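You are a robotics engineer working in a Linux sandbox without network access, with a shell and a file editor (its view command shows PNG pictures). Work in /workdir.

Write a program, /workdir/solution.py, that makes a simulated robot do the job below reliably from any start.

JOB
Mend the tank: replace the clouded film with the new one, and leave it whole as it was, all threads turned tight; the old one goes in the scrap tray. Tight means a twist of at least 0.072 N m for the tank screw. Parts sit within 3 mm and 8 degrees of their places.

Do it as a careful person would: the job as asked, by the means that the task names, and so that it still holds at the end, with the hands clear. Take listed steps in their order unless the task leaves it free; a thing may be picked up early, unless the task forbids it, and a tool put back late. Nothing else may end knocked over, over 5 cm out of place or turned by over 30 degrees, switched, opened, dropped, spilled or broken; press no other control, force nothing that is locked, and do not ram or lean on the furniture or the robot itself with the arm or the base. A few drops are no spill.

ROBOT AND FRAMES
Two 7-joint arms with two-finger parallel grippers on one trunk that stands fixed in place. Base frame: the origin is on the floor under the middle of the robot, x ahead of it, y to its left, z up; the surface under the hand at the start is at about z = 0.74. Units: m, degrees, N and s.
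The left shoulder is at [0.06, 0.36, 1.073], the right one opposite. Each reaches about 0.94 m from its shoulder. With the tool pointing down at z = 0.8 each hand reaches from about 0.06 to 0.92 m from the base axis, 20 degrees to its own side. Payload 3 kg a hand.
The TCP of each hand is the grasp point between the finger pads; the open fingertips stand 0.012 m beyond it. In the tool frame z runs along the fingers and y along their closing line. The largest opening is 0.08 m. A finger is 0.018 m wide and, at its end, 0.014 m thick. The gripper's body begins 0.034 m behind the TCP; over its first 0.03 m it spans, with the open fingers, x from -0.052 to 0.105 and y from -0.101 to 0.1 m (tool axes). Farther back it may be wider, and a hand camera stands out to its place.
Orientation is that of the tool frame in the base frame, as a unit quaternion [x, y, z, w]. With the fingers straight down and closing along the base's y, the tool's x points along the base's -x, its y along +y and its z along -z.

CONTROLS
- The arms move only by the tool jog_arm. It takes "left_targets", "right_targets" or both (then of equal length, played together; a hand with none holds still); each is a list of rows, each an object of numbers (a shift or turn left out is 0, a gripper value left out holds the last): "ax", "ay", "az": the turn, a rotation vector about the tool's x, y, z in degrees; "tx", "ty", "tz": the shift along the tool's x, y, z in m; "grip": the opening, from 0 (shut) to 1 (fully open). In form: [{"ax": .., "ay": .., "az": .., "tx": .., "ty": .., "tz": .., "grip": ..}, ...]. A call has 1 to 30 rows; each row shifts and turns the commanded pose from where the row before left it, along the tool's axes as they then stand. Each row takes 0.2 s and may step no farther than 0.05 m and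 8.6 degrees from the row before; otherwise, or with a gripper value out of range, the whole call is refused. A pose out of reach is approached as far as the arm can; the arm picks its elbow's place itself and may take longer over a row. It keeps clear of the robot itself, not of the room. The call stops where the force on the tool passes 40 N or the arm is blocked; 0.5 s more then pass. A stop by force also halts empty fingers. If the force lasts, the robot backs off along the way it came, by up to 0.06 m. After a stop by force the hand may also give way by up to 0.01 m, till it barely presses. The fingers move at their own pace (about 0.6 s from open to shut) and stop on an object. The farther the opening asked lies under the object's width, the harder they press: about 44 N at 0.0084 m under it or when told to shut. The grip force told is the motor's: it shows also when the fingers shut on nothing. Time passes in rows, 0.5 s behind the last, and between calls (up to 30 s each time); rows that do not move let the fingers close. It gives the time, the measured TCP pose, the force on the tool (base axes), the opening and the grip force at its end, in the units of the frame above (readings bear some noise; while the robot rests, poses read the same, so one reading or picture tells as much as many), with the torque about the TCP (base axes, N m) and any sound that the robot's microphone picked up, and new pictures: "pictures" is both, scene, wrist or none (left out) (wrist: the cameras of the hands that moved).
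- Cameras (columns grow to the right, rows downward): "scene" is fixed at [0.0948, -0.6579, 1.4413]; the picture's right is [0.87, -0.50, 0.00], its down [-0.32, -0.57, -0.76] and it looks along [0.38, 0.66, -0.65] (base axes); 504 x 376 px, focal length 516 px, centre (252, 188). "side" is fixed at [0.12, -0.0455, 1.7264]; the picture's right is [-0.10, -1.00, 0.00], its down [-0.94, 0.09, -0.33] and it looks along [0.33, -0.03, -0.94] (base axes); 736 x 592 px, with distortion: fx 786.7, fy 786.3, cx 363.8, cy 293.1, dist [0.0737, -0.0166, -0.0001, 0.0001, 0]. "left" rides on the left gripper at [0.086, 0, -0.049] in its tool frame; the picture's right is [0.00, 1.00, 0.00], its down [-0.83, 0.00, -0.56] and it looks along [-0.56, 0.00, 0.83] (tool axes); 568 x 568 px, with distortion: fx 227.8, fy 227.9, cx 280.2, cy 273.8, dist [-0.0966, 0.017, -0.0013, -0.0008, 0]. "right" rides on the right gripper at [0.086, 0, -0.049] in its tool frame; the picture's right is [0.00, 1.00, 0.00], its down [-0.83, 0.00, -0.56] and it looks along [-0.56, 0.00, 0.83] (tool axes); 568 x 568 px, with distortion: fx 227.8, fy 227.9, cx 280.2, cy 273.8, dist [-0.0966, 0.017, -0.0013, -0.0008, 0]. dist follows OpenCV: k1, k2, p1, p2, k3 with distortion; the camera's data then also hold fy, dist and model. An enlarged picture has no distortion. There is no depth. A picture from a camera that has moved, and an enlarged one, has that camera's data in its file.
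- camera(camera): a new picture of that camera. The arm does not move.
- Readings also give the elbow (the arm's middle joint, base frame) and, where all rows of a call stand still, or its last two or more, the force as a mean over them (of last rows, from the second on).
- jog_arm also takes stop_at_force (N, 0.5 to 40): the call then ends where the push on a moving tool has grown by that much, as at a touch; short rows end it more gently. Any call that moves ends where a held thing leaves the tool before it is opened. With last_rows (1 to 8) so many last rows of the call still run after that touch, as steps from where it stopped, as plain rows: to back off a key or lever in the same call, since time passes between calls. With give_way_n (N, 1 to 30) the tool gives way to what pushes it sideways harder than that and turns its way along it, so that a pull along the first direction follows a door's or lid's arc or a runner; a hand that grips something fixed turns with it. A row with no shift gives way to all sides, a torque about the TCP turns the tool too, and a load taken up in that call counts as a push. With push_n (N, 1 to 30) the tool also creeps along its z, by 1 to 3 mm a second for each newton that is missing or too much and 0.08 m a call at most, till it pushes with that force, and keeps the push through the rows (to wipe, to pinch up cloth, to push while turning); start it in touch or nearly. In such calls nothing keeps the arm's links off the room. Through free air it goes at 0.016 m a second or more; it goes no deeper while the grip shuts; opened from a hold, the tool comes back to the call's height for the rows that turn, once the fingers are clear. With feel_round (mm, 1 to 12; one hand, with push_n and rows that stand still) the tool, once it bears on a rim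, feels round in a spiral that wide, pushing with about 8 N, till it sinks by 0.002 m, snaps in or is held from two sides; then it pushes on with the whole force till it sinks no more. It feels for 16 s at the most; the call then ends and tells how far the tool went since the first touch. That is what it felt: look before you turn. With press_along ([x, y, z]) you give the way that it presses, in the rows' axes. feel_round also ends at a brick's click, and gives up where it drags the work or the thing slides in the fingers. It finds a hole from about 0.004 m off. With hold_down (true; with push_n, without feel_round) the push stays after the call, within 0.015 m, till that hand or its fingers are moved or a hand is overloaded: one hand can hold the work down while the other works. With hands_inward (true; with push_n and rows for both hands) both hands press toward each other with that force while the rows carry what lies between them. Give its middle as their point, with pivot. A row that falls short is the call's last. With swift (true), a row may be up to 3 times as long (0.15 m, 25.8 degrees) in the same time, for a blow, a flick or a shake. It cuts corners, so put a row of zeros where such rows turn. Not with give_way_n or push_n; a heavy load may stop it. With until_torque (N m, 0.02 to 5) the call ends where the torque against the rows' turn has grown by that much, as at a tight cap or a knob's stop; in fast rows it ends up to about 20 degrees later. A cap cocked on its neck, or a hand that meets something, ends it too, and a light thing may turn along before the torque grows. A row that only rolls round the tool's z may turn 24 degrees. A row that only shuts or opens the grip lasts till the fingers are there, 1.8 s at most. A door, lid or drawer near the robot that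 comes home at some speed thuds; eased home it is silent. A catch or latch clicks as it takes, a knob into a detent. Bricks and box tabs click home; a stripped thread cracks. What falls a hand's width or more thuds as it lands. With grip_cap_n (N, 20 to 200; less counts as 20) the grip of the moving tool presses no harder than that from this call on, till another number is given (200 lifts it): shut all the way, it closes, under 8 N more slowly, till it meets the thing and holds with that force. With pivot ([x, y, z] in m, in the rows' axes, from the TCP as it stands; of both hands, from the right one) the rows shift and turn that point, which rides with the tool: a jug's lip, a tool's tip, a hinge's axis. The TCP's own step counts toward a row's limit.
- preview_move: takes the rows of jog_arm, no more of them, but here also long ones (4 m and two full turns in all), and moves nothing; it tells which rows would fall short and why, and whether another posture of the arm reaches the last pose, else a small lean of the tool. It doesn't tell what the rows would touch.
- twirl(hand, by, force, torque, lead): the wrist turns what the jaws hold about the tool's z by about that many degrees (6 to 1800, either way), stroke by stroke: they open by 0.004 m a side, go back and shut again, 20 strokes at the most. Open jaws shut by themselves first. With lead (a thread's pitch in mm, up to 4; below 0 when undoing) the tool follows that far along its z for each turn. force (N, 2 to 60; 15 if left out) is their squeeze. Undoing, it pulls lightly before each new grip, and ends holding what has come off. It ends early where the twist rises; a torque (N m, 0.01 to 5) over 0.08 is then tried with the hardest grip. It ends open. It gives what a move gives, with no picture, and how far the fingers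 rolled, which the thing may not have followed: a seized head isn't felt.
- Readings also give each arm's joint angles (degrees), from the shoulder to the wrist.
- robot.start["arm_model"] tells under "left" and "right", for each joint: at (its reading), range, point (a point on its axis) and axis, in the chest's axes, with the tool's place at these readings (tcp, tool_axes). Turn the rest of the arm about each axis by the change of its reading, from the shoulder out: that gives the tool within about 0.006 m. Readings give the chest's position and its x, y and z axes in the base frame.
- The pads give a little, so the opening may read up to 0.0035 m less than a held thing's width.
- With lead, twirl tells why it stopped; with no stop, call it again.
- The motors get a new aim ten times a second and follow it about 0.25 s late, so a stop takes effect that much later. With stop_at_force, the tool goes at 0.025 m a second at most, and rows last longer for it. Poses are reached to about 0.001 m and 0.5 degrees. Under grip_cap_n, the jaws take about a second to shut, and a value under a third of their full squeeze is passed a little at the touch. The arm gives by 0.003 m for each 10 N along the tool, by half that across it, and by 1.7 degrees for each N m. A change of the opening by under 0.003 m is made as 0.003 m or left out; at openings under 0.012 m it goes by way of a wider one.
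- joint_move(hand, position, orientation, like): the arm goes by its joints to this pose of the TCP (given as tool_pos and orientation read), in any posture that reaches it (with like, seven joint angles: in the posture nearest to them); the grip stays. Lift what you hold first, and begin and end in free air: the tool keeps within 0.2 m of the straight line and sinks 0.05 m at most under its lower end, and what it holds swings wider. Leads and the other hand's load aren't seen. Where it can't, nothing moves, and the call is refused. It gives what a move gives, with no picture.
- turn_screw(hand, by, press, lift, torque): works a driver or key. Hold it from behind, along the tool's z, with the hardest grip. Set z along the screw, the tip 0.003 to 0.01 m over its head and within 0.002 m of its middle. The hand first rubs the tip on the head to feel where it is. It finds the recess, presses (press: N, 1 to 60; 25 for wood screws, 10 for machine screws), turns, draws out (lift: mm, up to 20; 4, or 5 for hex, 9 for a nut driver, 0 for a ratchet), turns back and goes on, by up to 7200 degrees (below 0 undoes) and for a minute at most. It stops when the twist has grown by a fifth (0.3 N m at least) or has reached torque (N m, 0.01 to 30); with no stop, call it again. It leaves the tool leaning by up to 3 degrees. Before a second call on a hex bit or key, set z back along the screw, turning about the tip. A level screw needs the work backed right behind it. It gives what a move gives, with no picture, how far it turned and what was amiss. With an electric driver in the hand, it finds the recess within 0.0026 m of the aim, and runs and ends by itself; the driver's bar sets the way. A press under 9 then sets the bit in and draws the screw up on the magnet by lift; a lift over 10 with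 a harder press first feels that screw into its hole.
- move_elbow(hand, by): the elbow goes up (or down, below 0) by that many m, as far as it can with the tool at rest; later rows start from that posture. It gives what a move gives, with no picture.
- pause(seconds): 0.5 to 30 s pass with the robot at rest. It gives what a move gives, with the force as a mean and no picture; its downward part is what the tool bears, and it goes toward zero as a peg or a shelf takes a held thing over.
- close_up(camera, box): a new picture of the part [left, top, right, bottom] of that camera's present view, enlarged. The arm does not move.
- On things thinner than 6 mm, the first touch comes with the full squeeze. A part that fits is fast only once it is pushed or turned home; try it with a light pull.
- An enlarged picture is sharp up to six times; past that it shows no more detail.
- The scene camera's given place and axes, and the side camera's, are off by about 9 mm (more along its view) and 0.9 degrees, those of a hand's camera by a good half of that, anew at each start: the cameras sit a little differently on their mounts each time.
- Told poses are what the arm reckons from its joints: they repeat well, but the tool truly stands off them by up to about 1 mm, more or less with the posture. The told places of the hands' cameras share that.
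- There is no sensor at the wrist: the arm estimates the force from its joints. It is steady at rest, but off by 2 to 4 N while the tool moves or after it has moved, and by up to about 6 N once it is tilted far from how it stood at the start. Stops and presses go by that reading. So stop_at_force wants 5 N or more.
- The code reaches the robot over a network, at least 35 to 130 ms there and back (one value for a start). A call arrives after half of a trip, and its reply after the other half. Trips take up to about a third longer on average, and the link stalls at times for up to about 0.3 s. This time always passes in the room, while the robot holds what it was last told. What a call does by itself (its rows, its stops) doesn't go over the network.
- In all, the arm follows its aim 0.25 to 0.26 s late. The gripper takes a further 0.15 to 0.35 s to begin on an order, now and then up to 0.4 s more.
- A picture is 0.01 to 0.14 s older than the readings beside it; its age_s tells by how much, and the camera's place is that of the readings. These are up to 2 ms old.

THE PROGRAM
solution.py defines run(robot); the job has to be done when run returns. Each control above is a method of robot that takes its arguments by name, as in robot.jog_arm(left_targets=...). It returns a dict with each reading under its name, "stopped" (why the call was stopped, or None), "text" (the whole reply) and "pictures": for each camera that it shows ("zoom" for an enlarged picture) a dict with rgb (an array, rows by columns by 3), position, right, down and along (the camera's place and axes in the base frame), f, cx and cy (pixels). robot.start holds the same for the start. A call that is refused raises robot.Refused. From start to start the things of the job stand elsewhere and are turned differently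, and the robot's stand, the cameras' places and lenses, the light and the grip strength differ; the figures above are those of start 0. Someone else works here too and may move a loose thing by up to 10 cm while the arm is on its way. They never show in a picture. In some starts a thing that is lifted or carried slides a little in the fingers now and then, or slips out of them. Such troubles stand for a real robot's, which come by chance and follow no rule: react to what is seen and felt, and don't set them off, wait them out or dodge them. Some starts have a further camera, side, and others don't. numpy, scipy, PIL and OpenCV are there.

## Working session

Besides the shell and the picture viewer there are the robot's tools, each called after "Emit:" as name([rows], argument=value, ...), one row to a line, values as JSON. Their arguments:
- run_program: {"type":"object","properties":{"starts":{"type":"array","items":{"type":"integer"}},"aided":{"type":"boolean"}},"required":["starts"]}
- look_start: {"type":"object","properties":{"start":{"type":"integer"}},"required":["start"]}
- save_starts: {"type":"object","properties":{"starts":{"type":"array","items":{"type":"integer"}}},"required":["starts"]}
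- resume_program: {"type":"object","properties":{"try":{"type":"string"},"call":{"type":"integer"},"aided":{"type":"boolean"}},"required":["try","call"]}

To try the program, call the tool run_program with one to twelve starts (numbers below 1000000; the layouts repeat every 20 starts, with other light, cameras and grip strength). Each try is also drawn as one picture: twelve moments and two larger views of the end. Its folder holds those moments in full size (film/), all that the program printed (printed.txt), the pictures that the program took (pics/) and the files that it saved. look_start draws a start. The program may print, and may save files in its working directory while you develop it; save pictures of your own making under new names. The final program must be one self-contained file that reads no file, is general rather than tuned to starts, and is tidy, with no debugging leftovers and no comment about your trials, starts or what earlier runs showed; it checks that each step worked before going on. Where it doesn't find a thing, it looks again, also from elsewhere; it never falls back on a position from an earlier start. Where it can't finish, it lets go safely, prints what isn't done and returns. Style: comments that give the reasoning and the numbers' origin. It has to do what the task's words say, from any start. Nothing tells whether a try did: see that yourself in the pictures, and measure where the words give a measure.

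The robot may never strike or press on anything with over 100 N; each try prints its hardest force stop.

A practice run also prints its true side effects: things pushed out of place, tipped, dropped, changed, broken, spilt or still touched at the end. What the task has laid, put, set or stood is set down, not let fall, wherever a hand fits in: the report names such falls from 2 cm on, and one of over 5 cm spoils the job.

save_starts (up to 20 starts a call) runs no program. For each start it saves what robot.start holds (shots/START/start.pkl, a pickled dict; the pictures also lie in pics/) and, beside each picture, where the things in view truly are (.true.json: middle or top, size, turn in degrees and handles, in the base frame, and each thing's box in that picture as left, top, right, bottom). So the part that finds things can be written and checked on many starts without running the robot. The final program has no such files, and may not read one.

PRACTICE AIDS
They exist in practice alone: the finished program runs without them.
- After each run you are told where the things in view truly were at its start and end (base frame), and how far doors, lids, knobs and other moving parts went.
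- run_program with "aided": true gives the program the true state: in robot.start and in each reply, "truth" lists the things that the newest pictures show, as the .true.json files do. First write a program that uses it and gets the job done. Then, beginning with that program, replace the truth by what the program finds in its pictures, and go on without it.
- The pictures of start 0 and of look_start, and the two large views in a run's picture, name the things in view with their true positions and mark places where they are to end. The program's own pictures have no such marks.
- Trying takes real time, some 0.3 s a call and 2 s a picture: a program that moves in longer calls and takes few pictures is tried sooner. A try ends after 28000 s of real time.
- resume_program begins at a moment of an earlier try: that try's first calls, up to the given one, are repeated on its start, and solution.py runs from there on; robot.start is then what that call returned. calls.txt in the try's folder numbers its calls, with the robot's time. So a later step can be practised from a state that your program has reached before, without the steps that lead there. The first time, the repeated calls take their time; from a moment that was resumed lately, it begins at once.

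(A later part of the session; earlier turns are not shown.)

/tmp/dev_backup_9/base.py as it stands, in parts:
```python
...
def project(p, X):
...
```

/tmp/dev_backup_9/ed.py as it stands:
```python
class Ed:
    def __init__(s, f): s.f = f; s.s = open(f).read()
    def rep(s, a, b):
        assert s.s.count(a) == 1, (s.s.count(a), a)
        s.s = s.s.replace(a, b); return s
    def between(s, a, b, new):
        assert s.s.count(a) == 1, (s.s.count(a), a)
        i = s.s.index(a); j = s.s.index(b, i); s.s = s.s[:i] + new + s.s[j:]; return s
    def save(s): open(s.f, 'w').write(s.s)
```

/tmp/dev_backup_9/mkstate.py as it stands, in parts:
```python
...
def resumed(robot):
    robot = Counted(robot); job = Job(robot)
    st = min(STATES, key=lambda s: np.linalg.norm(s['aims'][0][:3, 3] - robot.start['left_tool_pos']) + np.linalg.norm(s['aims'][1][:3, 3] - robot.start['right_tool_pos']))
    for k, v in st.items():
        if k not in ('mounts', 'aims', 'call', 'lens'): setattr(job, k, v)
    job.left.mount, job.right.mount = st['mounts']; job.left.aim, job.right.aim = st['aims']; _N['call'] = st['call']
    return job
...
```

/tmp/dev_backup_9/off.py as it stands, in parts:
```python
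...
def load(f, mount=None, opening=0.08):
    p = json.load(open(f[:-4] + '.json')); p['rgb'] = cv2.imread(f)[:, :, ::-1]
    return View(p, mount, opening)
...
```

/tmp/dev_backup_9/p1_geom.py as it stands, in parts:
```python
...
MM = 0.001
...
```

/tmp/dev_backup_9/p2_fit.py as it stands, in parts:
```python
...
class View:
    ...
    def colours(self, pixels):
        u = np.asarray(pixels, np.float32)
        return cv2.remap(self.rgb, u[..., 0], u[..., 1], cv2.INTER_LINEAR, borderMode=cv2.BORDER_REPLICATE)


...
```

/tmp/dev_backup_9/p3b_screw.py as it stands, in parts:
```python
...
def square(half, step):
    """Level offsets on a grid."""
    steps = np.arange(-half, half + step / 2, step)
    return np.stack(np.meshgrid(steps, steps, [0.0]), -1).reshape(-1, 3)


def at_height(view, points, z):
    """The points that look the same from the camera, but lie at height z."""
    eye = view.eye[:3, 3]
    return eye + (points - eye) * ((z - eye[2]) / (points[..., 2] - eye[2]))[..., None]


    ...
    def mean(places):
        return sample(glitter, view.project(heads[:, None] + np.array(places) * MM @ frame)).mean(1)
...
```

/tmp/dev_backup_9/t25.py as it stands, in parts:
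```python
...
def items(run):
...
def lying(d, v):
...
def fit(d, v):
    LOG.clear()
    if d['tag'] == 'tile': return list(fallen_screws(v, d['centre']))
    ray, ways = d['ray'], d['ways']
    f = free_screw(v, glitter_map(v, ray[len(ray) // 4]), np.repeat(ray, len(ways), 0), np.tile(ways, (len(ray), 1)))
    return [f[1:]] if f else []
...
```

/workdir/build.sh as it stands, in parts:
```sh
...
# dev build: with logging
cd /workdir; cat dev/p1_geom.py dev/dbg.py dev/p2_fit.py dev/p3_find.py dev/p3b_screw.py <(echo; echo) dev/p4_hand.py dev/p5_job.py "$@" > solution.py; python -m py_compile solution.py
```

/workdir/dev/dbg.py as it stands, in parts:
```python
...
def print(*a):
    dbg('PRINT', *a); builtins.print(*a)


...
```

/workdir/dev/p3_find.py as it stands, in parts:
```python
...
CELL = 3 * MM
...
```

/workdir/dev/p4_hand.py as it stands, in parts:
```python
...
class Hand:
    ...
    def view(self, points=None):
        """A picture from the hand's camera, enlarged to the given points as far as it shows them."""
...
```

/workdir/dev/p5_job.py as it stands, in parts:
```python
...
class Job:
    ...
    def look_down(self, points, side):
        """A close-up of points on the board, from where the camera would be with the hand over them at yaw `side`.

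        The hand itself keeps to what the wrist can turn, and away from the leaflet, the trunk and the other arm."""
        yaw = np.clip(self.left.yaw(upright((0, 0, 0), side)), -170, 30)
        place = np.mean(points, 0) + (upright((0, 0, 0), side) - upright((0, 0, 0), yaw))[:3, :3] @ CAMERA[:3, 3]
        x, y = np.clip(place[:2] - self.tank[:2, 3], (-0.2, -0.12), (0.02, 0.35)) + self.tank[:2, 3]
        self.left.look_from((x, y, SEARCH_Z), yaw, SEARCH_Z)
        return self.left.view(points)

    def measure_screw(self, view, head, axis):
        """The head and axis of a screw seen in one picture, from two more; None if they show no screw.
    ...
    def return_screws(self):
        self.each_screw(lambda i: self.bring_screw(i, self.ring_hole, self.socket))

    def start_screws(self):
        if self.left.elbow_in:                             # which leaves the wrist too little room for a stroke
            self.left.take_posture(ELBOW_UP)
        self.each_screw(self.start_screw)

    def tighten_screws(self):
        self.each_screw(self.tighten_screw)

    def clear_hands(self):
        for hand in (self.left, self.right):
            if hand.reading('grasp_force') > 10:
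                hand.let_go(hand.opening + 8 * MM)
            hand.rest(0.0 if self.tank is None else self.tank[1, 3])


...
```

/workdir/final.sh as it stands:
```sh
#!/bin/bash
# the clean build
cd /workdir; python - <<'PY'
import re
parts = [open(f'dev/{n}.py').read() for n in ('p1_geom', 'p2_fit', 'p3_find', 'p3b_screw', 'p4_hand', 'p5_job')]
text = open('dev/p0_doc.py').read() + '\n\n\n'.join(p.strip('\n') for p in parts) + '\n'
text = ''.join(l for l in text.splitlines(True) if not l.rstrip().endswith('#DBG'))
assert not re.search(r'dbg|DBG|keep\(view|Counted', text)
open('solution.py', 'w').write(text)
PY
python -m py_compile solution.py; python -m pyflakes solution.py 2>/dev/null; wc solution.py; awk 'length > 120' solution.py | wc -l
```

```bash
cd /workdir && cat > dev/t29.py <<'E'
src = open('/workdir/dev/t25.py').read()
exec(src.split('def work(d)')[0])
def brighten(v, point, level):
    if level:
        patch = v.colours(v.project(point + square(30 * MM, 3 * MM))[None])[0]
        v.gain = float(np.clip(level / np.median(patch.max(-1)), 1, 3)); v.rgb = v.rgb * v.gain
    else: v.gain = 1
def work(d):
    res = []
    for level in LEVELS:
        v = load(d['file'], d['mount'], d['opening']); T = lying(d, v)
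        brighten(v, d['centre'] if d['tag'] == 'tile' else d['ray'][len(d['ray']) // 4], level)
        out = fit(d, v)
        near = lambda h, a, c: np.linalg.norm(v.project(h + 7.6 * MM * a) - v.project(c))
        hit = sum(any(near(h, a, c) < 45 for h, a in out) for c in T)
        false = sum(not any(np.linalg.norm(at_height(v, h + 7 * MM * a, t['centre'][2]) - t['centre']) < 0.009 for t in d['truth']) for h, a in out)
        res.append((len(T), hit, false, v.gain))
    return d['run'], d['tag'], d['call'], res
LEVELS = (0, 130, 170)
if __name__ == '__main__':
    runs = ['runs/054_start147', 'runs/054_start150', 'runs/049_start112', 'runs/046_start115', 'runs/042_start56', 'runs/041_start48', 'runs/037_start30', 'runs/036_start30', 'runs/035_start30', 'runs/034_start30', 'runs/033_start25']
    D = sum((items(r) for r in runs), [])
    D = [d for d in D if d['tag'] == 'tile' or 'ray' in d]
    for d in D:
        if d['run'] == '054_start147' and d['call'] > 436: d['truth'] = list(d['truth']) + ([] if any(t['tilt'] > 45 for t in d['truth']) else [dict(centre=[0.319, 0.426, 0.752], tilt=81)])
    with Pool(2) as p: R = p.map(work, D, 4)
    pickle.dump(R, open('/tmp/t29.pkl', 'wb'))
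    for run in sorted({r[0] for r in R}):
        for tag in ('tile', 'side'):
            A = np.array([r[3] for r in R if r[0] == run and r[1] == tag])
            if len(A): print(run, tag, len(A), 'true', A[:, 0, 0].sum(), 'hit', A[:, :, 1].sum(0), 'false', A[:, :, 2].sum(0), 'gain', np.median(A[:, :, 3], 0))
E
time timeout 570 python dev/t29.py
```

```text
real	9m30.010s
user	0m1.914s
sys	0m0.111s
```

```bash
cd /workdir && pkill -f t29.py; OMP_NUM_THREADS=1 OPENBLAS_NUM_THREADS=1 nohup python dev/t29.py > /tmp/t29.out 2>&1 &
sleep 45; ps aux | grep t29 | head -5; cat /tmp/t29.out
```

```text
agent    10877  0.0  0.0   4320  2668 ?        S    20:56   0:00 grep t29
```

```bash
cd /workdir && for r in 054_start158 054_start142; do echo $r; grep -a -E "STEP|fit (clamp_ring|tank_body|screw_strip|scrap)" runs/$r/log.txt | sed -E 's/share.*pose//; s/tilt.*//' | awk '/STEP/{print;next} NR%3==0' | cut -c1-80; done | head -90
```

```text
054_start158
[0 0] STEP find the tank
[11 17]     fit clamp_ring  [527.36  26.16 788.33] head 90.16 
[20 31]     fit clamp_ring  [530.78  23.89 787.09] head 90.08 
[30 47]     fit clamp_ring  [524.36  24.04 787.31] head 89.68 
[39 61]     fit clamp_ring  [529.41  24.   784.62] head 89.29 
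[42 64] STEP undo the screws
[45 70]     fit clamp_ring  [529.16  24.48 785.89] head 89.71 
[102 288]     fit clamp_ring  [529.69  23.4  785.58] head 89.74 
[118 361] STEP take the clamp ring off
[128 371]     fit clamp_ring  [528.66  22.96 806.41] head 89.80 
[139 387]     fit clamp_ring  [383.72   4.05 756.72] head 89.91 
[152 398]     fit clamp_ring  [384.13   4.52 756.64] head 89.94 
[159 403] STEP put the clouded film in the tray
[165 413]     fit scrap_tray  [ 501.3  -207.37  771.47] head -0.03 
[192 448] STEP fit the new film
[201 457]     fit tank_body  [528.43  23.49 774.61] head 89.77 
[222 487] STEP take the screws out of the ring
[233 503]     fit screw_strip  [344.6  238.45 759.1 ] head 89.72 
[265 537]     fit clamp_ring  [384.3   4.7 756.7] head 89.83 
[314 588]     fit screw_strip  [344.7  238.55 758.82] head 89.73 
[338 613] STEP put the clamp ring back
[345 621]     fit clamp_ring  [384.25   3.68 756.61] head 89.91 
[358 642]     fit clamp_ring  [528.43  22.85 785.71] head 89.70 
[362 645] STEP put the screws back
[365 647]     fit clamp_ring  [528.    22.84 786.2 ] head 89.81 
[397 682]     fit screw_strip  [343.21 238.25 758.96] head 89.85 
[447 738]     fit clamp_ring  [528.11  22.09 785.71] head 89.38 
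[471 764] STEP drive the screws in
[477 781]     fit clamp_ring  [526.99  22.65 785.85] head 90.05 
[526 936]     fit clamp_ring  [527.12  20.61 785.44] head 90.04 
[539 987] STEP tighten the screws
[559 1047]     fit clamp_ring  [527.48  19.41 785.52] head 89.99 
054_start142
[0 0] STEP find the tank
[11 17]     fit clamp_ring  [527.76 124.4  785.32] head 90.28 
[20 31]     fit clamp_ring  [531.06 123.59 787.26] head 90.09 
[30 48]     fit clamp_ring  [528.83 116.57 785.59] head 89.91 
[39 62]     fit clamp_ring  [530.63 123.32 785.65] head 89.31 
[42 65] STEP undo the screws
[45 71]     fit clamp_ring  [529.83 123.61 786.77] head 89.64 
[101 289]     fit clamp_ring  [531.09 121.2  786.87] head 89.56 
[117 362] STEP take the clamp ring off
[127 373]     fit clamp_ring  [530.49 119.8  805.88] head 89.79 
[138 390]     fit clamp_ring  [386.05 101.53 757.76] head 89.96 
[151 400]     fit clamp_ring  [385.9  102.11 758.08] head 89.92 
[158 406] STEP put the clouded film in the tray
[164 416]     fit scrap_tray  [ 501.61 -109.77  771.58] head -0.01 
[191 451] STEP fit the new film
[200 460]     fit tank_body  [530.23 120.77 775.99] head 89.99 
[224 490] STEP take the screws out of the ring
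[237 508]     fit screw_strip  [346.1  336.06 760.15] head 89.64 
[272 551]     fit clamp_ring  [386.45 102.47 757.62] head 89.91 
[323 609]     fit screw_strip  [346.32 335.77 759.91] head 89.61 
[347 634] STEP put the clamp ring back
[354 642]     fit clamp_ring  [386.19 101.52 757.46] head 89.95 
[367 662]     fit clamp_ring  [530.27 120.45 786.87] head 90.11 
[371 665] STEP put the screws back
[374 668]     fit clamp_ring  [529.86 119.96 786.84] head 90.11 
[406 703]     fit screw_strip  [345.62 336.05 760.04] head 89.64 
[455 756]     fit clamp_ring  [530.1  119.32 786.7 ] head 89.45 
[479 783] STEP drive the screws in
[485 795]     fit clamp_ring  [529.54 119.09 786.92] head 89.75 
[533 951]     fit clamp_ring  [531.63 115.56 786.8 ] head 89.15 
[546 1000] STEP tighten the screws
[570 1070]     fit clamp_ring  [531.62 114.47 786.83] head 89.43 
```

```bash
cd /workdir && ls runs/054_start158 | grep -v fit_; for f in runs/0[3-5]*/log.txt; do l=$(grep -a DRIVER $f | tail -1 | sed 's/.*DRIVER//'); [ -n "$l" ] && echo $l | awk -F, '{print $4}'; done | sort -n | uniq -c | tr '\n' ' '; ./L 054_start158 335 362 250 | grep -a -E " l " | sed -E 's/err \[[^]]*\]//; s/M \[[^]]*\]//; s/J7.*JJ//' | cut -c1-170; cat /tmp/t29.out
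```

```text
calls.txt
film
film.png
fits.pkl
get_ready.pkl
log.txt
park_ring.pkl
pics
printed.txt
return_screws.pkl
scrap_old_film.pkl
solution.py
start_screws.pkl
stow_screws.pkl
tighten_screws.pkl
undo_screws.pkl
      1  75.0       1  77.0       2  81.0       1  89.0       5  94.0      60  95.0       1  124.0 [335 611] l 1 at [344.9 186.7 773.2] yaw -80  F [1. -0.2 -0.6]  open 14.6/0  [-77 -29 124 157 74 27 -102] EE [0.08 0.15 1.33] 
[336 612] l 1 at [344.5 187.7 801.] yaw -80  F [0. -0.6 -1.2]  open 14.6/0  [-67 -23 115 161 67 23 -96] EE [0.07 0.19 1.35] 
[339 616] l 9 at [482.2 24.7 816.9] yaw -90  F [0.7 0.8 0.2]  open 14.6/0  [-86 -40 127 125 52 41 -86] EE [0.11 0.11 1.28] 
[342 618] l 1 at [481.8 24.3 817.] yaw -90  F [0.7 0.3 -0.5]  open 29.6/0  [-86 -40 127 125 52 41 -86] EE [0.11 0.11 1.28] 
[343 620] l 7 at [337.1 4.1 787.8] yaw -90  F [0.9 -0.7 -1.3]  open 29.6/0  [-68 -34 129 140 59 30 -79] EE [0.04 0.13 1.31] 
[346 622] l 1 at [336.7 3.5 776.4] yaw -90  F [0.6 -0.2 -1.4]  open 29.6/0  [-70 -36 132 140 62 30 -81] EE [0.04 0.12 1.3] 
[347 624] l 7 {stop_at_force: 8} at [337.7 3.6 763.3] yaw -90  F [1. -0.7 -1.1]  open 29.6/0  [-72 -38 134 138 64 29 -83] EE [0.04 0.12 1.29] 
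[348 625] l 1 at [337.7 3.6 763.4] yaw -90  F [1.2 -0.9 -1.2]  open 17.2/44  [-72 -38 134 138 64 29 -83] EE [0.04 0.12 1.29] 
[349 628] l 13 {stop_at_force: 15} at [337.6 3.8 813.1] yaw -90  F [-0.9 -1.8 -3.3]  open 17.2/44  [-64 -31 123 142 54 32 -76] EE [0.03 0.15 1.32] 
[352 636] l 6 {stop_at_force: 9} at [481.4 23. 812.1] yaw -90  F [-0.6 -0.5 -2.5]  open 17.2/43  [-86 -41 127 125 54 40 -87] EE [0.11 0.11 1.28] 
[355 638] l 1 at [481.6 22.9 812.6] yaw -90  F [-0.7 -0.3 -2.7]  open 17.2/44  [-86 -41 127 125 54 40 -87] EE [0.11 0.11 1.28] 
[356 640] l 11 {stop_at_force: 8} at [482.2 22.8 792.3] yaw -90  F [0.8 0.8 -1.1]  open 17.2/44  [-88 -44 130 124 56 39 -88] EE [0.12 0.1 1.27] 
[359 643] l 1 at [482. 22.4 791.6] yaw -90  F [1.2 0.6 -0.8]  open 30.4/0  [-88 -44 130 124 56 40 -88] EE [0.12 0.1 1.26] 
[360 644] l 1 at [482. 22. 816.7] yaw -90  F [0.4 -0.2 -2.]  open 30.4/0  [-86 -41 126 125 52 42 -86] EE [0.11 0.11 1.28] 
```

```bash
cd /workdir && for f in runs/0[3-5]*/log.txt; do l=$(grep -a DRIVER $f | tail -1 | sed 's/.*DRIVER//' | awk -F, '{print $4}'); case "$l" in *95.0*|*94.0*|"") ;; *) echo $f; grep -a -E "DRIVER|STEP|PRINT" $f | grep -a -B1 DRIVER | cut -c1-90 | tail -n +3 | head -12;; esac; done; cat /tmp/t29.out
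```

```text
runs/037_start21/log.txt
--
[551 1006] STEP tighten the screws
[617 1204] DRIVER ([0.433, -0.134, 0.797], 89.0, 86)
runs/037_start23/log.txt
--
[364 679] STEP put the screws back
[420 748] DRIVER ([0.333, -0.241, 0.797], 105.0, 83)
[446 778] DRIVER ([0.33, -0.243, 0.797], 85.0, 82)
[472 807] STEP drive the screws in
[524 976] DRIVER ([0.33, -0.243, 0.797], 86.0, 83)
[537 1026] STEP tighten the screws
[540 1029] DRIVER ([0.329, -0.24, 0.797], 83.0, 85)
[602 1250] DRIVER ([0.329, -0.239, 0.797], 81.0, 85)
runs/041_start43/log.txt
--
[367 666] STEP put the screws back
[476 795] DRIVER ([0.331, -0.243, 0.797], 78.0, 83)
[476 795] STEP drive the screws in
[495 850] DRIVER ([0.331, -0.244, 0.797], 79.0, 82)
[511 902] DRIVER ([0.331, -0.245, 0.797], 78.0, 82)
[527 956] DRIVER ([0.331, -0.245, 0.797], 77.0, 82)
[540 1004] STEP tighten the screws
[587 1140] DRIVER ([0.331, -0.245, 0.797], 76.0, 82)
[609 1210] DRIVER ([0.331, -0.245, 0.797], 75.0, 82)
runs/042_start50/log.txt
--
[359 665] STEP put the screws back
[469 787] DRIVER ([0.338, -0.04, 0.797], 110.0, 84)
[469 787] STEP drive the screws in
[488 842] DRIVER ([0.338, -0.038, 0.797], 117.0, 85)
[505 894] DRIVER ([0.338, -0.037, 0.797], 118.0, 85)
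[522 947] DRIVER ([0.338, -0.037, 0.797], 119.0, 85)
[535 996] STEP tighten the screws
[538 999] DRIVER ([0.338, -0.037, 0.797], 120.0, 85)
[572 1111] DRIVER ([0.338, -0.035, 0.797], 122.0, 86)
[590 1172] DRIVER ([0.338, -0.034, 0.797], 124.0, 86)
runs/046_start115/log.txt
--
[630 1098] PRINT the left hand could not get to [ 0.57 -0.08  0.83]; trying again
[659 1130] DRIVER ([0.331, -0.194, 0.797], 78.0, 82)
[701 1202] PRINT a screw does not go down; trying again
[706 1208] DRIVER ([0.329, -0.194, 0.797], 81.0, 81)
runs/054_start158/log.txt
--
[362 645] STEP put the screws back
[471 764] DRIVER ([0.332, -0.143, 0.797], 79.0, 83)
[471 764] STEP drive the screws in
[510 884] DRIVER ([0.332, -0.145, 0.797], 80.0, 82)
[539 987] STEP tighten the screws
[542 989] DRIVER ([0.332, -0.146, 0.797], 79.0, 82)
[559 1047] DRIVER ([0.332, -0.147, 0.797], 78.0, 82)
[576 1104] DRIVER ([0.332, -0.147, 0.797], 77.0, 82)
```

```bash
cd /workdir && ls runs/054_start158/pics | tail -5; ls runs/054_start158/film; ./L 054_start158 445 473 250 | grep -a -v fit | sed -E 's/err \[[^]]*\]//; s/M \[[^]]*\]//; s/J7.*//' | cut -c1-150; echo; ./L 037_start23 405 448 250 | grep -a -v fit | sed -E 's/err \[[^]]*\]//; s/M \[[^]]*\]//; s/J7.*//' | cut -c1-150; cat /tmp/t29.out
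```

```text
614_left.png
632_zoom.json
632_zoom.png
649_zoom.json
649_zoom.png
00_0s.png
01_38s.png
02_80s.png
03_118s.png
04_187s.png
05_264s.png
06_421s.png
07_578s.png
08_753s.png
09_889s.png
10_1043s.png
11_1209s.png
[445 736] l 6 at [480.2 -26. 828.8] yaw -80  F [1. 1. -0.6]  open 15.2/0 
[449 739] HOLE score -0.01 off [0.33 1.18 4.74] axis [0.09 0.23 -0.97]
[450 741] l 9 at [343.6 187.1 801.6] yaw -80  F [0.1 1.5 -1.5]  open 15.2/0 
[454 744] HOLE score 0.34 off [-0.46 0.52 8.15] axis [0. 0.03 -1.]
[455 745] l 1 at [343.4 187. 801.7] yaw -80  F [0. 1.7 -1.5]  open 15.2/0 
[456 745] l 1 at [343.5 187.1 786.5] yaw -80  F [-0.6 0.7 0.2]  open 15.2/0 
[457 747] l 7 {stop_at_force: 8} at [343.2 186.7 774.6] yaw -80  F [0.2 1.3 -0.8]  open 15.2/0 
[458 748] l 1 at [343.2 186.6 774.6] yaw -80  F [0.3 1.3 -0.7]  open 7.6/44 
[459 750] l 4 at [343. 186.6 789.4] yaw -80  F [-1. 1. -1.9]  open 7.6/44 
[460 753] l 14 at [481.4 -27.1 816.2] yaw -80  F [-0.9 0.2 -0.7]  open 7.6/44 
[462 754] truth [(tanksc,[0.481,-0.026,0.8],-19.0,1)]
[462 754] SCREW score 0.61 head [481.03 -26.21 808.14] axis [-0.01 -0.02 -1.] held [1.12 0.03 8.78 0.96 -0.79 0.01]
[463 756] l 5 {stop_at_force: 20} at [480.4 -28.5 808.] yaw -80  F [-1. 0.2 -0.9]  open 7.6/45 
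[463 756] TAP (0, 0, 0) aim 3.0 got 3.60
[465 758] truth [(tanksc,[0.481,-0.028,0.792],-19.0,1)]
[465 758] SCREW score 0.58 head [480.32 -29.54 799.19] axis [-0. -0.03 -1.] held [-0.24 0. 9.58 0.98 -2.55 0.02]
[466 759] l 3 {stop_at_force: 20} at [480.6 -28.5 805.5] yaw -80  F [-1.2 -0.6 -0.7]  open 7.6/44 
[466 759] TAP (0, 0, 0) aim 6.0 got 6.11
[467 761] l 5 {stop_at_force: 20} at [480.9 -27.8 799.8] yaw -80  F [-2.5 3. 4.4]  open 7.6/44 
[467 761] TAP (0, 0, 0) aim 13.4 got 11.80
[468 763] l 1 at [480.8 -27.8 799.8] yaw -80  F [-1.2 -0.3 -0.8]  open 14.6/0 
[469 763] l 1 at [480.4 -27.5 827.] yaw -80  F [-1.2 -1.2 -2.8]  open 14.6/0 
[471 764] DRIVER ([0.332, -0.143, 0.797], 79.0, 83)
[471 764] truth [(film,[0.528,0.023,0.783],90.0,0),(tanksc,[0.481,0.074,0.784],157.0,0),(tanksc,[0.481,-0.026,0.784],-8.0,0),(tanksc,[0.575,0.074,0.78
[471 764] HOLE score 0.38 off [-0.04 0.95 6.07] axis [0.02 0. -1.]
[471 764] STEP drive the screws in
[472 770] l 18 at [420.8 359.8 1098.8] yaw 0  F [-0.6 -1.4 -1.5]  open 14.6/0 
[473 776] POSTURE [-0.2 -35. 0.2 147.7 0.2 67.4 -0.3] None

[405 726] l 4 at [342.8 156.8 789.3] yaw -80  F [-0.4 0. 0.9]  open 7.8/27 
[406 730] l 18 at [574.1 -125.7 817.5] yaw -80  F [2. -0.5 1.3]  open 7.8/27 
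[408 731] truth [(tanksc,[0.574,-0.125,0.802],-68.0,3)]
[408 731] SCREW score 0.62 head [573.47 -125.44 809.69] axis [0.06 0. -1.] held [0.08 0.03 8.28 -3.27 0.1 0.]
[409 733] l 4 at [575.1 -125.8 809.9] yaw -80  F [0.9 -0.9 0.8]  open 7.8/27 
[409 733] TAP (0, 0, 0) aim 3.0 got 2.13
[411 734] truth [(tanksc,[0.574,-0.126,0.794],-68.0,0)]
[411 734] SCREW score 0.61 head [574.13 -126.36 801.75] axis [-0. -0.01 -1.] held [-0.3 0.09 8.5 -3. -0.2 -0.01]
[412 736] l 6 at [575.5 -125.9 802.9] yaw -80  F [-0.4 0.6 5.4]  open 7.8/27 
[412 736] TAP (0, 0, 0) aim 13.4 got 9.13
[413 739] l 8 at [575.1 -126.5 803.1] yaw -80  F [-2.1 1.5 9.8]  open 7.8/26 
[413 739] TAP (-1, 0, 0) aim 13.4 got 8.93
[414 741] l 8 at [574.9 -125.7 803.2] yaw -80  F [-0.5 -0.2 6.5]  open 7.8/26 
[414 741] TAP (1, 0, 0) aim 13.4 got 8.83
[415 743] l 8 at [574.4 -125.7 799.8] yaw -80  F [2.5 -0.6 2.4]  open 7.8/27 
[415 743] TAP (0, -1, 0) aim 13.4 got 12.23
[416 744] l 1 at [574.1 -125.9 799.8] yaw -80  F [0.6 -1.4 1.6]  open 14.8/0 
[417 746] l 1 at [574.5 -126. 829.4] yaw -80  F [2.5 -0.1 0.]  open 14.8/0 
[418 746] l 1 at [574.3 -124.6 828.1] yaw -80  F [1.2 -0.2 0.2]  open 14.8/0 
[420 748] DRIVER ([0.333, -0.241, 0.797], 105.0, 83)
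[420 748] truth [(film,[0.527,-0.076,0.783],90.0,0),(bluecl,[0.527,-0.076,0.782],-90.0,0),(tanksc,[0.48,-0.025,0.784],157.0,0),(tanksc,[0.343,0.09,0.7
[420 748] HOLE score 0.32 off [-1.52 0.07 6.25] axis [0.03 0.01 -1.]
[421 750] l 5 at [574.6 -24.5 828.8] yaw -80  F [1.6 0.1 0.9]  open 14.8/0 
[425 752] HOLE score -0.04 off [4.36 2.39 3.9] axis [-0.05 -0.01 -1.]
[426 755] l 9 at [343.4 123. 801.7] yaw -80  F [1.3 -0.4 0.3]  open 14.8/0 
[430 758] HOLE score 0.28 off [0.27 1.12 7.68] axis [0.06 0. -1.]
[431 759] l 1 at [343.4 123.1 801.7] yaw -80  F [1.6 0.8 -0.2]  open 14.8/0 
[432 760] l 1 at [342.6 122.4 786.3] yaw -80  F [2. 0.3 -0.5]  open 14.8/0 
[433 761] l 6 {stop_at_force: 8} at [342.7 123.9 774.1] yaw -80  F [1.4 -1.5 0.2]  open 14.8/0 
[434 763] l 1 at [342.8 123.9 774.5] yaw -80  F [1.4 -1. 0.8]  open 7.8/27 
[435 764] l 4 at [342.5 124. 789.1] yaw -80  F [-0.2 0.3 0.5]  open 7.8/27 
[436 767] l 14 at [573. -26.5 816.8] yaw -80  F [1.6 0.3 -0.2]  open 7.8/27 
[438 768] truth [(tanksc,[0.574,-0.027,0.801],-110.0,2)]
[438 768] SCREW score 0.61 head [572.83 -26.6 808.8] axis [0.03 -0. -1.] held [-0.07 0.06 8.33 -1.97 -0.21 -0.]
[439 770] l 4 at [573.4 -26.6 808.9] yaw -80  F [1. 0.2 0.6]  open 7.8/27 
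[439 770] TAP (0, 0, 0) aim 3.0 got 3.01
[441 772] truth [(tanksc,[0.573,-0.027,0.793],-110.0,0)]
[441 772] SCREW score 0.60 head [572.68 -26.9 801.37] axis [-0. -0.01 -1.] held [0.01 0.06 8.25 -1.96 -0.54 -0.01]
[442 774] l 6 at [574.1 -25.9 799.4] yaw -80  F [3.9 1.4 -0.7]  open 8.1/26 
[442 774] TAP (0, 0, 0) aim 13.4 got 12.51
[443 776] l 1 at [573.5 -26.8 798.7] yaw -80  F [0.4 -2. 0.]  open 15.1/0 
[444 776] l 1 at [573. -26.7 828.2] yaw -80  F [1.5 0.2 -0.9]  open 15.1/0 
[446 778] DRIVER ([0.33, -0.243, 0.797], 85.0, 82)
[446 778] truth [(film,[0.526,-0.076,0.783],90.0,0),(bluecl,[0.527,-0.075,0.782],-90.0,0),(tanksc,[0.48,-0.026,0.784],157.0,0),(tanksc,[0.342,0.089,0.
[446 778] HOLE score 0.31 off [0.05 1.13 5.81] axis [0.01 0.01 -1.]
[447 780] l 6 at [478.2 -125.9 828.6] yaw -80  F [1.6 -0.8 -1.7]  open 15.1/0 
```

```bash
cd /workdir && for i in $(seq 57); do pgrep -f t29.py >/dev/null || break; sleep 10; done; cat /tmp/t29.out
```

```text
(no output)
```

```bash
cd /workdir && for i in $(seq 57); do pgrep -f "python.* dev/t29.py" >/dev/null || break; sleep 10; done; cat /tmp/t29.out
```

```text
033_start25 tile 53 true 18.0 hit [17. 17. 17.] false [0. 0. 1.] gain [1.   1.   1.22]
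033_start25 side 42 true 48.0 hit [39. 39. 43.] false [0. 0. 0.] gain [1.   1.   1.23]
034_start30 tile 12 true 11.0 hit [11. 11. 11.] false [0. 0. 0.] gain [1.   1.   1.06]
034_start30 side 27 true 27.0 hit [27. 27. 27.] false [0. 0. 0.] gain [1. 1. 1.]
035_start30 tile 189 true 9.0 hit [9. 9. 9.] false [10. 10. 10.] gain [1.   1.   1.01]
035_start30 side 22 true 10.0 hit [10. 10. 10.] false [5. 6. 6.] gain [1.   1.   1.19]
036_start30 tile 15 true 2.0 hit [2. 2. 2.] false [0. 0. 0.] gain [1. 1. 1.]
036_start30 side 4 true 4.0 hit [4. 4. 4.] false [0. 0. 0.] gain [1. 1. 1.]
037_start30 tile 102 true 3.0 hit [3. 3. 3.] false [7. 7. 6.] gain [1.   1.   1.08]
037_start30 side 8 true 0.0 hit [0. 0. 0.] false [0. 0. 0.] gain [1. 1. 1.]
041_start48 tile 4 true 1.0 hit [1. 1. 1.] false [2. 2. 2.] gain [1.   1.   1.05]
041_start48 side 2 true 2.0 hit [2. 2. 2.] false [0. 0. 0.] gain [1.   1.   1.12]
042_start56 tile 1 true 0.0 hit [0. 0. 0.] false [0. 0. 0.] gain [1. 1. 1.]
042_start56 side 2 true 0.0 hit [0. 0. 0.] false [0. 0. 0.] gain [1. 1. 1.]
046_start115 tile 126 true 13.0 hit [8. 8. 9.] false [7. 7. 6.] gain [1.  1.  1.1]
046_start115 side 26 true 16.0 hit [11. 11. 11.] false [10. 10.  8.] gain [1.   1.   1.07]
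049_start112 tile 1 true 0.0 hit [0. 0. 0.] false [0. 0. 0.] gain [1. 1. 1.]
049_start112 side 2 true 0.0 hit [0. 0. 0.] false [0. 0. 0.] gain [1. 1. 1.]
054_start147 tile 105 true 2.0 hit [0. 0. 1.] false [ 6.  8. 11.] gain [1.   1.17 1.53]
054_start147 side 15 true 0.0 hit [0. 0. 0.] false [4. 3. 2.] gain [1.   1.17 1.53]
054_start150 tile 3 true 2.0 hit [2. 2. 2.] false [0. 0. 0.] gain [1. 1. 1.]
054_start150 side 6 true 4.0 hit [4. 4. 4.] false [0. 0. 0.] gain [1. 1. 1.]
```

```bash
cd /workdir && python - <<'E'
import sys; sys.path.insert(0,'dev')
from ed import Ed
e = Ed('dev/p5_job.py')
e.rep("""        return self.left.view(points)

    def measure_screw""", """        view = self.left.view(points)
        # The hand's shadow dulls a screw, so the picture is brought up to the board's brightness in plain light.
        around = view.colours(view.project(np.mean(points, 0) + square(30 * MM, CELL))[None])
        view.rgb *= np.clip(170 / max(np.median(around.max(-1)), 1), 1, 3)
        return view

    def measure_screw""")
e.save()
E
cat dev/mkstate.py; cat dev/x18.py | head -40; cat R S T 2>/dev/null | head -20
```

```text
# states of earlier tries, as literals, keyed by the left hand's told position at that call
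exec(open('/workdir/dev/off.py').read())
out = []
for run in sys.argv[1:]:
    st = pickle.load(open(run if run.endswith('.pkl') else run + '/state.pkl', 'rb'))
    if run.startswith('runs/011'):
        D = fits(run); ms = []
        for ds in (D[6:12], D[:6]):
            F = [fit_edges([d['view']], frame_edges(), d['found'], 2.5 * MM, (2 * MM, 1))[0] for d in ds]
            ms.append(calibrate([d['view'] for d in ds], F)[0])
        st['mounts'] = tuple(ms); st['ring'] = level(st['ring']); st['ring'][2, 3] = 0.786; st['tank'] = raised(st['ring'], -0.011)
    out.append(st); print('#', run, 'call', st['call'])
print('from numpy import array, float64')
np.set_printoptions(precision=7)
print('STATES =', repr(out).replace('np.float64', 'float64'))
print('''
def resumed(robot):
    robot = Counted(robot); job = Job(robot)
    st = min(STATES, key=lambda s: np.linalg.norm(s['aims'][0][:3, 3] - robot.start['left_tool_pos']) + np.linalg.norm(s['aims'][1][:3, 3] - robot.start['right_tool_pos']))
    for k, v in st.items():
        if k not in ('mounts', 'aims', 'call', 'lens'): setattr(job, k, v)
    job.left.mount, job.right.mount = st['mounts']; job.left.aim, job.right.aim = st['aims']; _N['call'] = st['call']
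    return job
''')


def run(robot):
    robot = Counted(robot); job = Job(robot); L = job.left
    def show(tag):
        print(tag, np.round(L.pose[:3, 3], 3), round(L.yaw(L.pose)), 'J', L.reading('joint angles'), 'elbow', L.reading('elbow'), L.reply.get('stopped'))
        print('    TEXT', L.reply['text'].split('time_s')[0][:400].replace('\n', ' | '))
    print([ (j['range']) for j in robot.start.get('arm_model', {}).get('left', {}).get('joints', [])] if 'arm_model' in robot.start else list(robot.start))
    show('start')
    print('right', job.right.pose[:3, 3], job.right.reading('elbow'))
    def preview(end):
        rows, _ = L.rows(L.line(L.aim, end))
        print('PREVIEW', robot.preview_move(left_targets=rows[:30])['text'][:700])
    end = upright((0.5495, -0.147, 0.87), 0)
    preview(end)
    L.go(end); show('far'); print(L.reply['text'])
    L.go(raised(L.aim, 0.04)); show('up')
    end = upright((0.573, -0.076, 0.91), -80)
    preview(end)
    L.go(end); show('turn')
    for by in (0.1, -0.2):
        try:
            L.reply = robot.move_elbow(hand='left', by=by); L.aim = L.pose; show('elbow %s' % by)
        except robot.Refused as e: print(e)
        preview(end)
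    L.rest(-0.027); show('rest')
    try: L.travel(upright((0.573, -0.076, 0.83), -80), 0.83)
    except Trouble as e: print(e)
    show('back')
#!/bin/bash
# R run [from to]: recovery log
grep -E "STEP|PRINT|SCREW|MEASURED|stopped|truth" runs/$1/log.txt | awk -v a=${2:-0} -v b=${3:-99999} '{n=substr($1,2)+0; if(n>=a && n<=b) print}' | sed -E "s/ +/ /g; s/\[ /[/g; s/ \]/]/g; s/'//g; s/\((film|bluecl|clouded|resint),[^)]*\),?//g; s/tanksc,//g; s/err \[[^]]*\] //; s/M \[[^]]*\] //; s/F \[[^]]*\] //; s/\{stop_at_force[^}]*\} //; s/\(the readings.*//; s/head \[[^]]*\] axis \[[^]]*\] //; s/\{stopped: \"?stopped in row [0-9]+ \(left hand\): the force on the tool//; s/as much as was asked.*/asked/" | grep -v "truth \[\]" | cut -c1-170
#!/bin/bash
# S run from-step-regex [width]: key lines only
grep -E "STEP|TAP|PRINT|RISE|HELD|AIM|LANDED|SITS|SCREW|stopped|GRIPS" runs/$1/log.txt | sed -E "s/ +/ /g; s/\[ /[/g; s/ \]/]/g; s/'//g" | awk -v a="$2" -v b="$3" '$0 ~ "STEP " a {on=1} b != "" && $0 ~ "STEP " b {on=0} on' | sed -E 's/head \[[^]]*\] axis \[[^]]*\] //; s/err \[[^]]*\] //; s/M \[[^]]*\] //' | cut -c1-${4:-200}
#!/bin/bash
# T run from to [width]: compact log with screws' truth only
./L $1 $2 $3 700 | grep -vE " fit " | sed -E 's/head \[[^]]*\] axis \[[^]]*\] //; s/paint.*//; s/M \[[^]]*\] //; s/J7 [-0-9.]* //; s/\((film|bluecl|clouded),[^)]*\),?//g; s/tanksc,//g; s/\{stops so far.*//; s/ \(the readings.*//; s/; the commanded.*//' | grep -v "truth \[\]" | cut -c1-${4:-240}
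```

```bash
cd /workdir && python dev/mkstate.py runs/054_start147/return_screws.pkl > dev/state.py; cat > dev/x22.py <<'E'


def run(robot):
    job = resumed(robot); _N['call'] = 440
    for h in (job.left, job.right): h.aim = h.pose
    try:
        job.return_screws(); print('returned')
        job.start_screws(); job.tighten_screws(); print('done')
    except Trouble as t: print('Stopped', t)
    job.clear_hands()
E
./build.sh dev/state.py dev/x22.py
```

```text
(no output)
```

Emit:
resume_program(try="054_start147", call=440, aided=true)

```text
start 147: the program ran to its end; ended at 1991 s after 656 calls; force stops 0; side effects: none; picture: runs/055_start147/film.png
truly, at the start (base frame, m): film middle [0.457, 0.324, 0.764], turned -179.0 degrees; blue clamp ring middle [0.53, 0.125, 0.782], turned -90.0 degrees; tank screw middle [0.483, 0.175, 0.78], turned -90.0 degrees; tank screw middle [0.483, 0.075, 0.78], turned -90.0 degrees; tank screw middle [0.577, 0.175, 0.78], turned -90.0 degrees; tank screw middle [0.577, 0.075, 0.78], turned -90.0 degrees; clouded film middle [0.53, 0.125, 0.783], turned -90.0 degrees; scrap tray top [0.5, -0.105, 0.753], turned 90.0 degrees; scrap tray middle [0.5, -0.105, 0.76], turned -90.0 degrees; stubby screwdriver middle [0.335, -0.042, 0.797], turned 95.0 degrees; resin tank body middle [0.53, 0.125, 0.769], turned -90.0 degrees; resin tank parts board middle [0.46, 0.125, 0.759], turned -90.0 degrees; resin tank leaflet middle [0.755, 0.143, 0.873], turned -92.0 degrees; folded teal t-shirt middle [0.477, 0.641, 0.769], turned -89.0 degrees; folded teal t-shirt middle [0.494, 0.646, 0.749], turned -91.0 degrees; teal work t-shirt middle [0.799, 0.515, 0.781], its own corners (two of the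 hem, then the upper outer ends) [[0.843, 0.651, 0.742], [0.817, 0.515, 0.741], [0.722, 0.601, 0.743], [0.878, 0.585, 0.741]], the middle of its top edge [0.79, 0.376, 0.749], 13% lying open
truly, at the end (base frame, m): film middle [0.532, 0.128, 0.783], turned 90.0 degrees; blue clamp ring middle [0.532, 0.127, 0.782], turned -90.0 degrees; tank screw middle [0.579, 0.077, 0.78], turned -5.0 degrees; tank screw middle [0.485, 0.077, 0.78], turned -118.0 degrees; tank screw middle [0.579, 0.177, 0.78], turned -81.0 degrees; tank screw middle [0.485, 0.177, 0.78], turned -103.0 degrees; clouded film middle [0.5, -0.103, 0.761], turned 0.0 degrees; scrap tray top [0.502, -0.103, 0.753], turned 90.0 degrees; folded teal t-shirt middle [0.477, 0.641, 0.769], turned -89.0 degrees; stubby screwdriver middle [0.337, -0.04, 0.797], turned 95.0 degrees; folded teal t-shirt middle [0.494, 0.646, 0.749], turned -91.0 degrees; scrap tray middle [0.502, -0.103, 0.76], turned -90.0 degrees
returned
done
```

```bash
cd /workdir; ls runs | tail -4; grep -a -E "PRINT|POSTURE|MEASURED|SHORT|TORQUE|EXCESS" runs/055_start147/log.txt | cut -c1-170; grep -n "view.rgb \*=" dev/p5_job.py; grep -n "0.7 \* MM, 0.002" dev/p3_find.py; cp -r dev /tmp/dev_backup_10
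```

```text
054_start155
054_start158
054_start159
055_start147
[466 789] MEASURED 2 [346.91 360.96 776.24] [-0. -0. -1.] miss 0.02 length 17.3
[599 990] MEASURED 2 [312.23 360.13 754.99] [-0.65 -0.14  0.74] miss 0.29 length 6.2
[737 1194] MEASURED 2 [308.98 362.59 749.52] [ 0.98 -0.19 -0.11] miss 0.46 length 3.2
[862 1391] MEASURED 2 [318.02 432.84 754.52] [ 0.21 -0.96 -0.18] miss 0.06 length 17.4
[940 1495] PRINT returned
[942 1502] POSTURE [ -0.1 -35.1   0.  147.8   0.2  67.3  -0.2] None
[1021 1767] TORQUE 0 the twist at the wrist rose to the torque asked for 44.0 squeeze 26.4
[1043 1832] TORQUE 1 the twist at the wrist rose to the torque asked for 2.0 squeeze 25.4
[1064 1899] TORQUE 2 the twist at the wrist rose to the torque asked for 2.0 squeeze 26.0
[1085 1964] TORQUE 3 the twist at the wrist rose to the torque asked for 2.0 squeeze 26.1
[1093 1985] PRINT done
479:        view.rgb *= np.clip(170 / max(np.median(around.max(-1)), 1), 1, 3)
100:            slack[2:5] = 0.7 * MM, 0.002, 0.002
```

```bash
cd /workdir && grep -a -E "PRINT|POSTURE|MEASURED|EXCESS|stopped in" runs/054_start150/log.txt | cut -c1-150; echo; grep -a -B3 -A3 "40 N\|passed" runs/054_start155/log.txt | grep -a -v truth | sed -E 's/err \[[^]]*\]//; s/J7.*EE \[[^]]*\]//' | cut -c1-260 | head -20
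```

```text
[231 519] POSTURE [-63.9 -59.2  49.7 144.4  41.   84.5 -37.5] None
[259 551] PRINT a screw did not stay in its hole; trying again
[289 588] MEASURED 2 [333.5  430.36 753.82] [ 0.85 -0.5  -0.16] miss 0.06 length 17.3
[299 613]    l 23 {'stop_at_force': 12} at [468.2 128.2 796.1] yaw -0 err [ 6.45 -0.19 -0.73  0.15 15.74 -0.06] F [ 0.2 -0.6  1. ] M [ 0.03  0.19 -0.1
[302 622]    l 23 {'stop_at_force': 7} at [384.3 144.2 771.3] yaw 30 err [-0.06  0.53 10.3   0.03 -0.11 -0.09] F [ 0.7 -1.5  0.1] M [ 0.22  0.08 -0.04
[304 624] PRINT a screw was held back; trying again
[326 650] MEASURED 2 [377.46 140.84 753.69] [ 0.87  0.47 -0.15] miss 0.17 length 17.5
[335 670]    l 19  at [394.4 276.5 828.4] yaw -45 err [-64.5  148.08  36.37  -7.1  -17.14 -43.92] F [ 1.1 -0.7 -0.3] M [-0.07  0.31 -0.09] open 0.0/29
[335 670] PRINT a screw is no longer held by its head; trying again
[357 696] MEASURED 2 [383.22 304.86 766.11] [ 0.02 -0.   -1.  ] miss 0.01 length 19.3
[403 756] POSTURE [-65.7 -61.1  50.5 144.2  42.5  86.1 -38.8] None
[453 811]    l 4 {'stop_at_force': 20} at [345.4 291.6 774. ] yaw -80 err [ 0.15 -0.18  0.52  0.02 -0.01 -0.03] F [0.3 0.  0.2] M [-0.15  0.17 -0.11] 
[591 974] POSTURE [ -0.1 -35.2   0.  147.8   0.1  67.2   0. ] None
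[723 1400] PRINT The tank is mended.

[279 574]     SCREW score 0.52 head [347.08 205.6  773.2 ] axis [ 0.01 -0.04 -1.  ] held [-0.75 -0.14  9.41  2.67 -2.13  0.05]
[280 575]    l 3 {'stop_at_force': 20} at [345.8 206.5 779. ] yaw -80  F [0.4 1.5 2.3] M [-0.22  0.16  0.06] open 7.8/38   
[280 575] TAP (0, 0, 0) aim 6.0 got 5.78
[281 577]    l 4 {'stop_at_force': 20} at [345.7 206.6 774.3] yaw -80  F [-0.3 -1.6 -0.2] M [ 0.09 -0.19  0.01] open 7.8/38   {'stopped': 'stopped in row 4 (left hand): the force on the tool passed its limit at 40 N (the readings are from after the stop); the 
[281 577] TAP (0, 0, 0) aim 11.5 got 10.48
[282 579]    l 1  at [345.7 206.6 774.3] yaw -80  F [-0.6 -1.7 -0.3] M [ 0.1  -0.21  0.01] open 14.7/0   {'stops so far': '1, the hardest at 40 N'}
[283 579]    l 1  at [346.  207.4 800.5] yaw -80  F [ 1.3 -0.7  2.5] M [0.05 0.06 0.07] open 14.7/0   {'stops so far': '1, the hardest at 40 N'}
[285 580]     HOLE score 0.35 off [1.13 0.91 8.11] axis [-0.    0.02 -1.  ]
[286 582]    l 3  at [345.6 173.  800.6] yaw -80  F [ 0.4 -0.7  0.6] M [-0.03 -0.05 -0.12] open 14.7/0   {'stops so far': '1, the hardest at 40 N'}
[288 583]     fit screw_strip share 0.94 pose [345.79 190.08 758.77] head 89.90 tilt 0.18 moved [-0.24 -0.19 -0.09  0.01 -0.02 -0.01] paint v 131 pic 121 blue -0.87
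[290 584]     HOLE score -0.06 off [1.07 1.84 5.04] axis [-0.02 -0.   -1.  ]
[291 587]    l 7  at [433.1   6.  798.8] yaw -80  F [ 1.4 -0.8 -0.1] M [-0.08  0.02  0.02] open 14.7/0   {'stops so far': '1, the hardest at 40 N'}
[293 588]     fit clamp_ring share 0.99 pose [386.08 -44.78 756.38] head 90.03 tilt 0.07 moved [-0.15  0.31 -0.1   0.09 -0.03  0.08] paint v 154 pic 131 blue 0.55
[295 589]     HOLE score 0.42 off [-0.81  0.89 10.04] axis [-0.01  0.02 -1.  ]
[296 591]    l 1  at [433.2   5.9 798.8] yaw -80  F [ 1.6 -0.6 -0.1] M [-0.07  0.03  0.03] open 14.7/0   {'stops so far': '1, the hardest at 40 N'}
[297 591]    l 1  at [432.7   5.4 786. ] yaw -80  F [-1.6 -2.4  1.8] M [ 0.31 -0.16 -0.01] open 14.7/0   {'stops so far': '1, the hardest at 40 N'}
[298 594]    l 7 {'stop_at_force': 8} at [432.9   5.3 774.2] yaw -80  F [-0.6 -1.   2.7] M [-0.11 -0.05  0.05] open 14.7/0   {'stops so far': '1, the hardest at 40 N'}
[299 595]    l 1  at [433.    5.3 774.2] yaw -80  F [-0.6 -1.2  2.4] M [-0.1  -0.06  0.06] open 7.6/38   {'stops so far': '1, the hardest at 40 N'}
[300 596]    l 4  at [432.2   5.3 788.8] yaw -80  F [1.9 0.4 3.4] M [-0.01  0.09 -0.1 ] open 7.6/38   {'stops so far': '1, the hardest at 40 N'}
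[301 599]    l 10  at [345.6 173.1 789.3] yaw -80  F [ 1.5 -0.8  0.3] M [-0.01  0.24  0.  ] open 7.6/38   {'stops so far': '1, the hardest at 40 N'}
```

```bash
cd /workdir && ./final.sh && cp solution.py /tmp/final_v3.py && md5sum solution.py && head -12 solution.py && grep -n -i -E "open\(|pickle|truth|trial|start [0-9]|earlier|run [0-9]" solution.py; ls runs | sed 's/.*start//' | sort -n | uniq | tr '\n' ' '
```

```text
 1669 11339 84342 solution.py
0
a5f445f500a36d92034351fec32f0fd0  solution.py
"""Mend the resin tank: swap the clouded film for the new one, and screw the clamp ring down again.

The tank is a stack of body, film and clamp ring, located by two pins and held by four screws.
Everything is found with the hand cameras, whose mounts are first calibrated on the ring: colour
gives a part's rough place, and a fit of its edges in a close-up gives its pose to about 0.5 mm.

The left hand turns the screws by their heads, parks the ring, fits the new film and puts ring and
screws back; the right hand lays the clouded film in the scrap tray.  Each step is checked by eye
or by touch, and a thing that has slipped or been moved is looked for and taken again.
"""
from itertools import combinations

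0 1 2 3 4 7 8 9 12 20 21 22 23 24 25 26 27 28 29 30 31 32 33 34 35 36 37 38 39 40 41 42 43 44 45 46 47 48 49 50 51 52 53 54 55 56 57 58 59 60 100 101 102 103 104 105 106 107 108 109 110 111 112 113 114 115 116 117 118 119 126 129 135 140 142 145 147 150 151 155 158 159 
```

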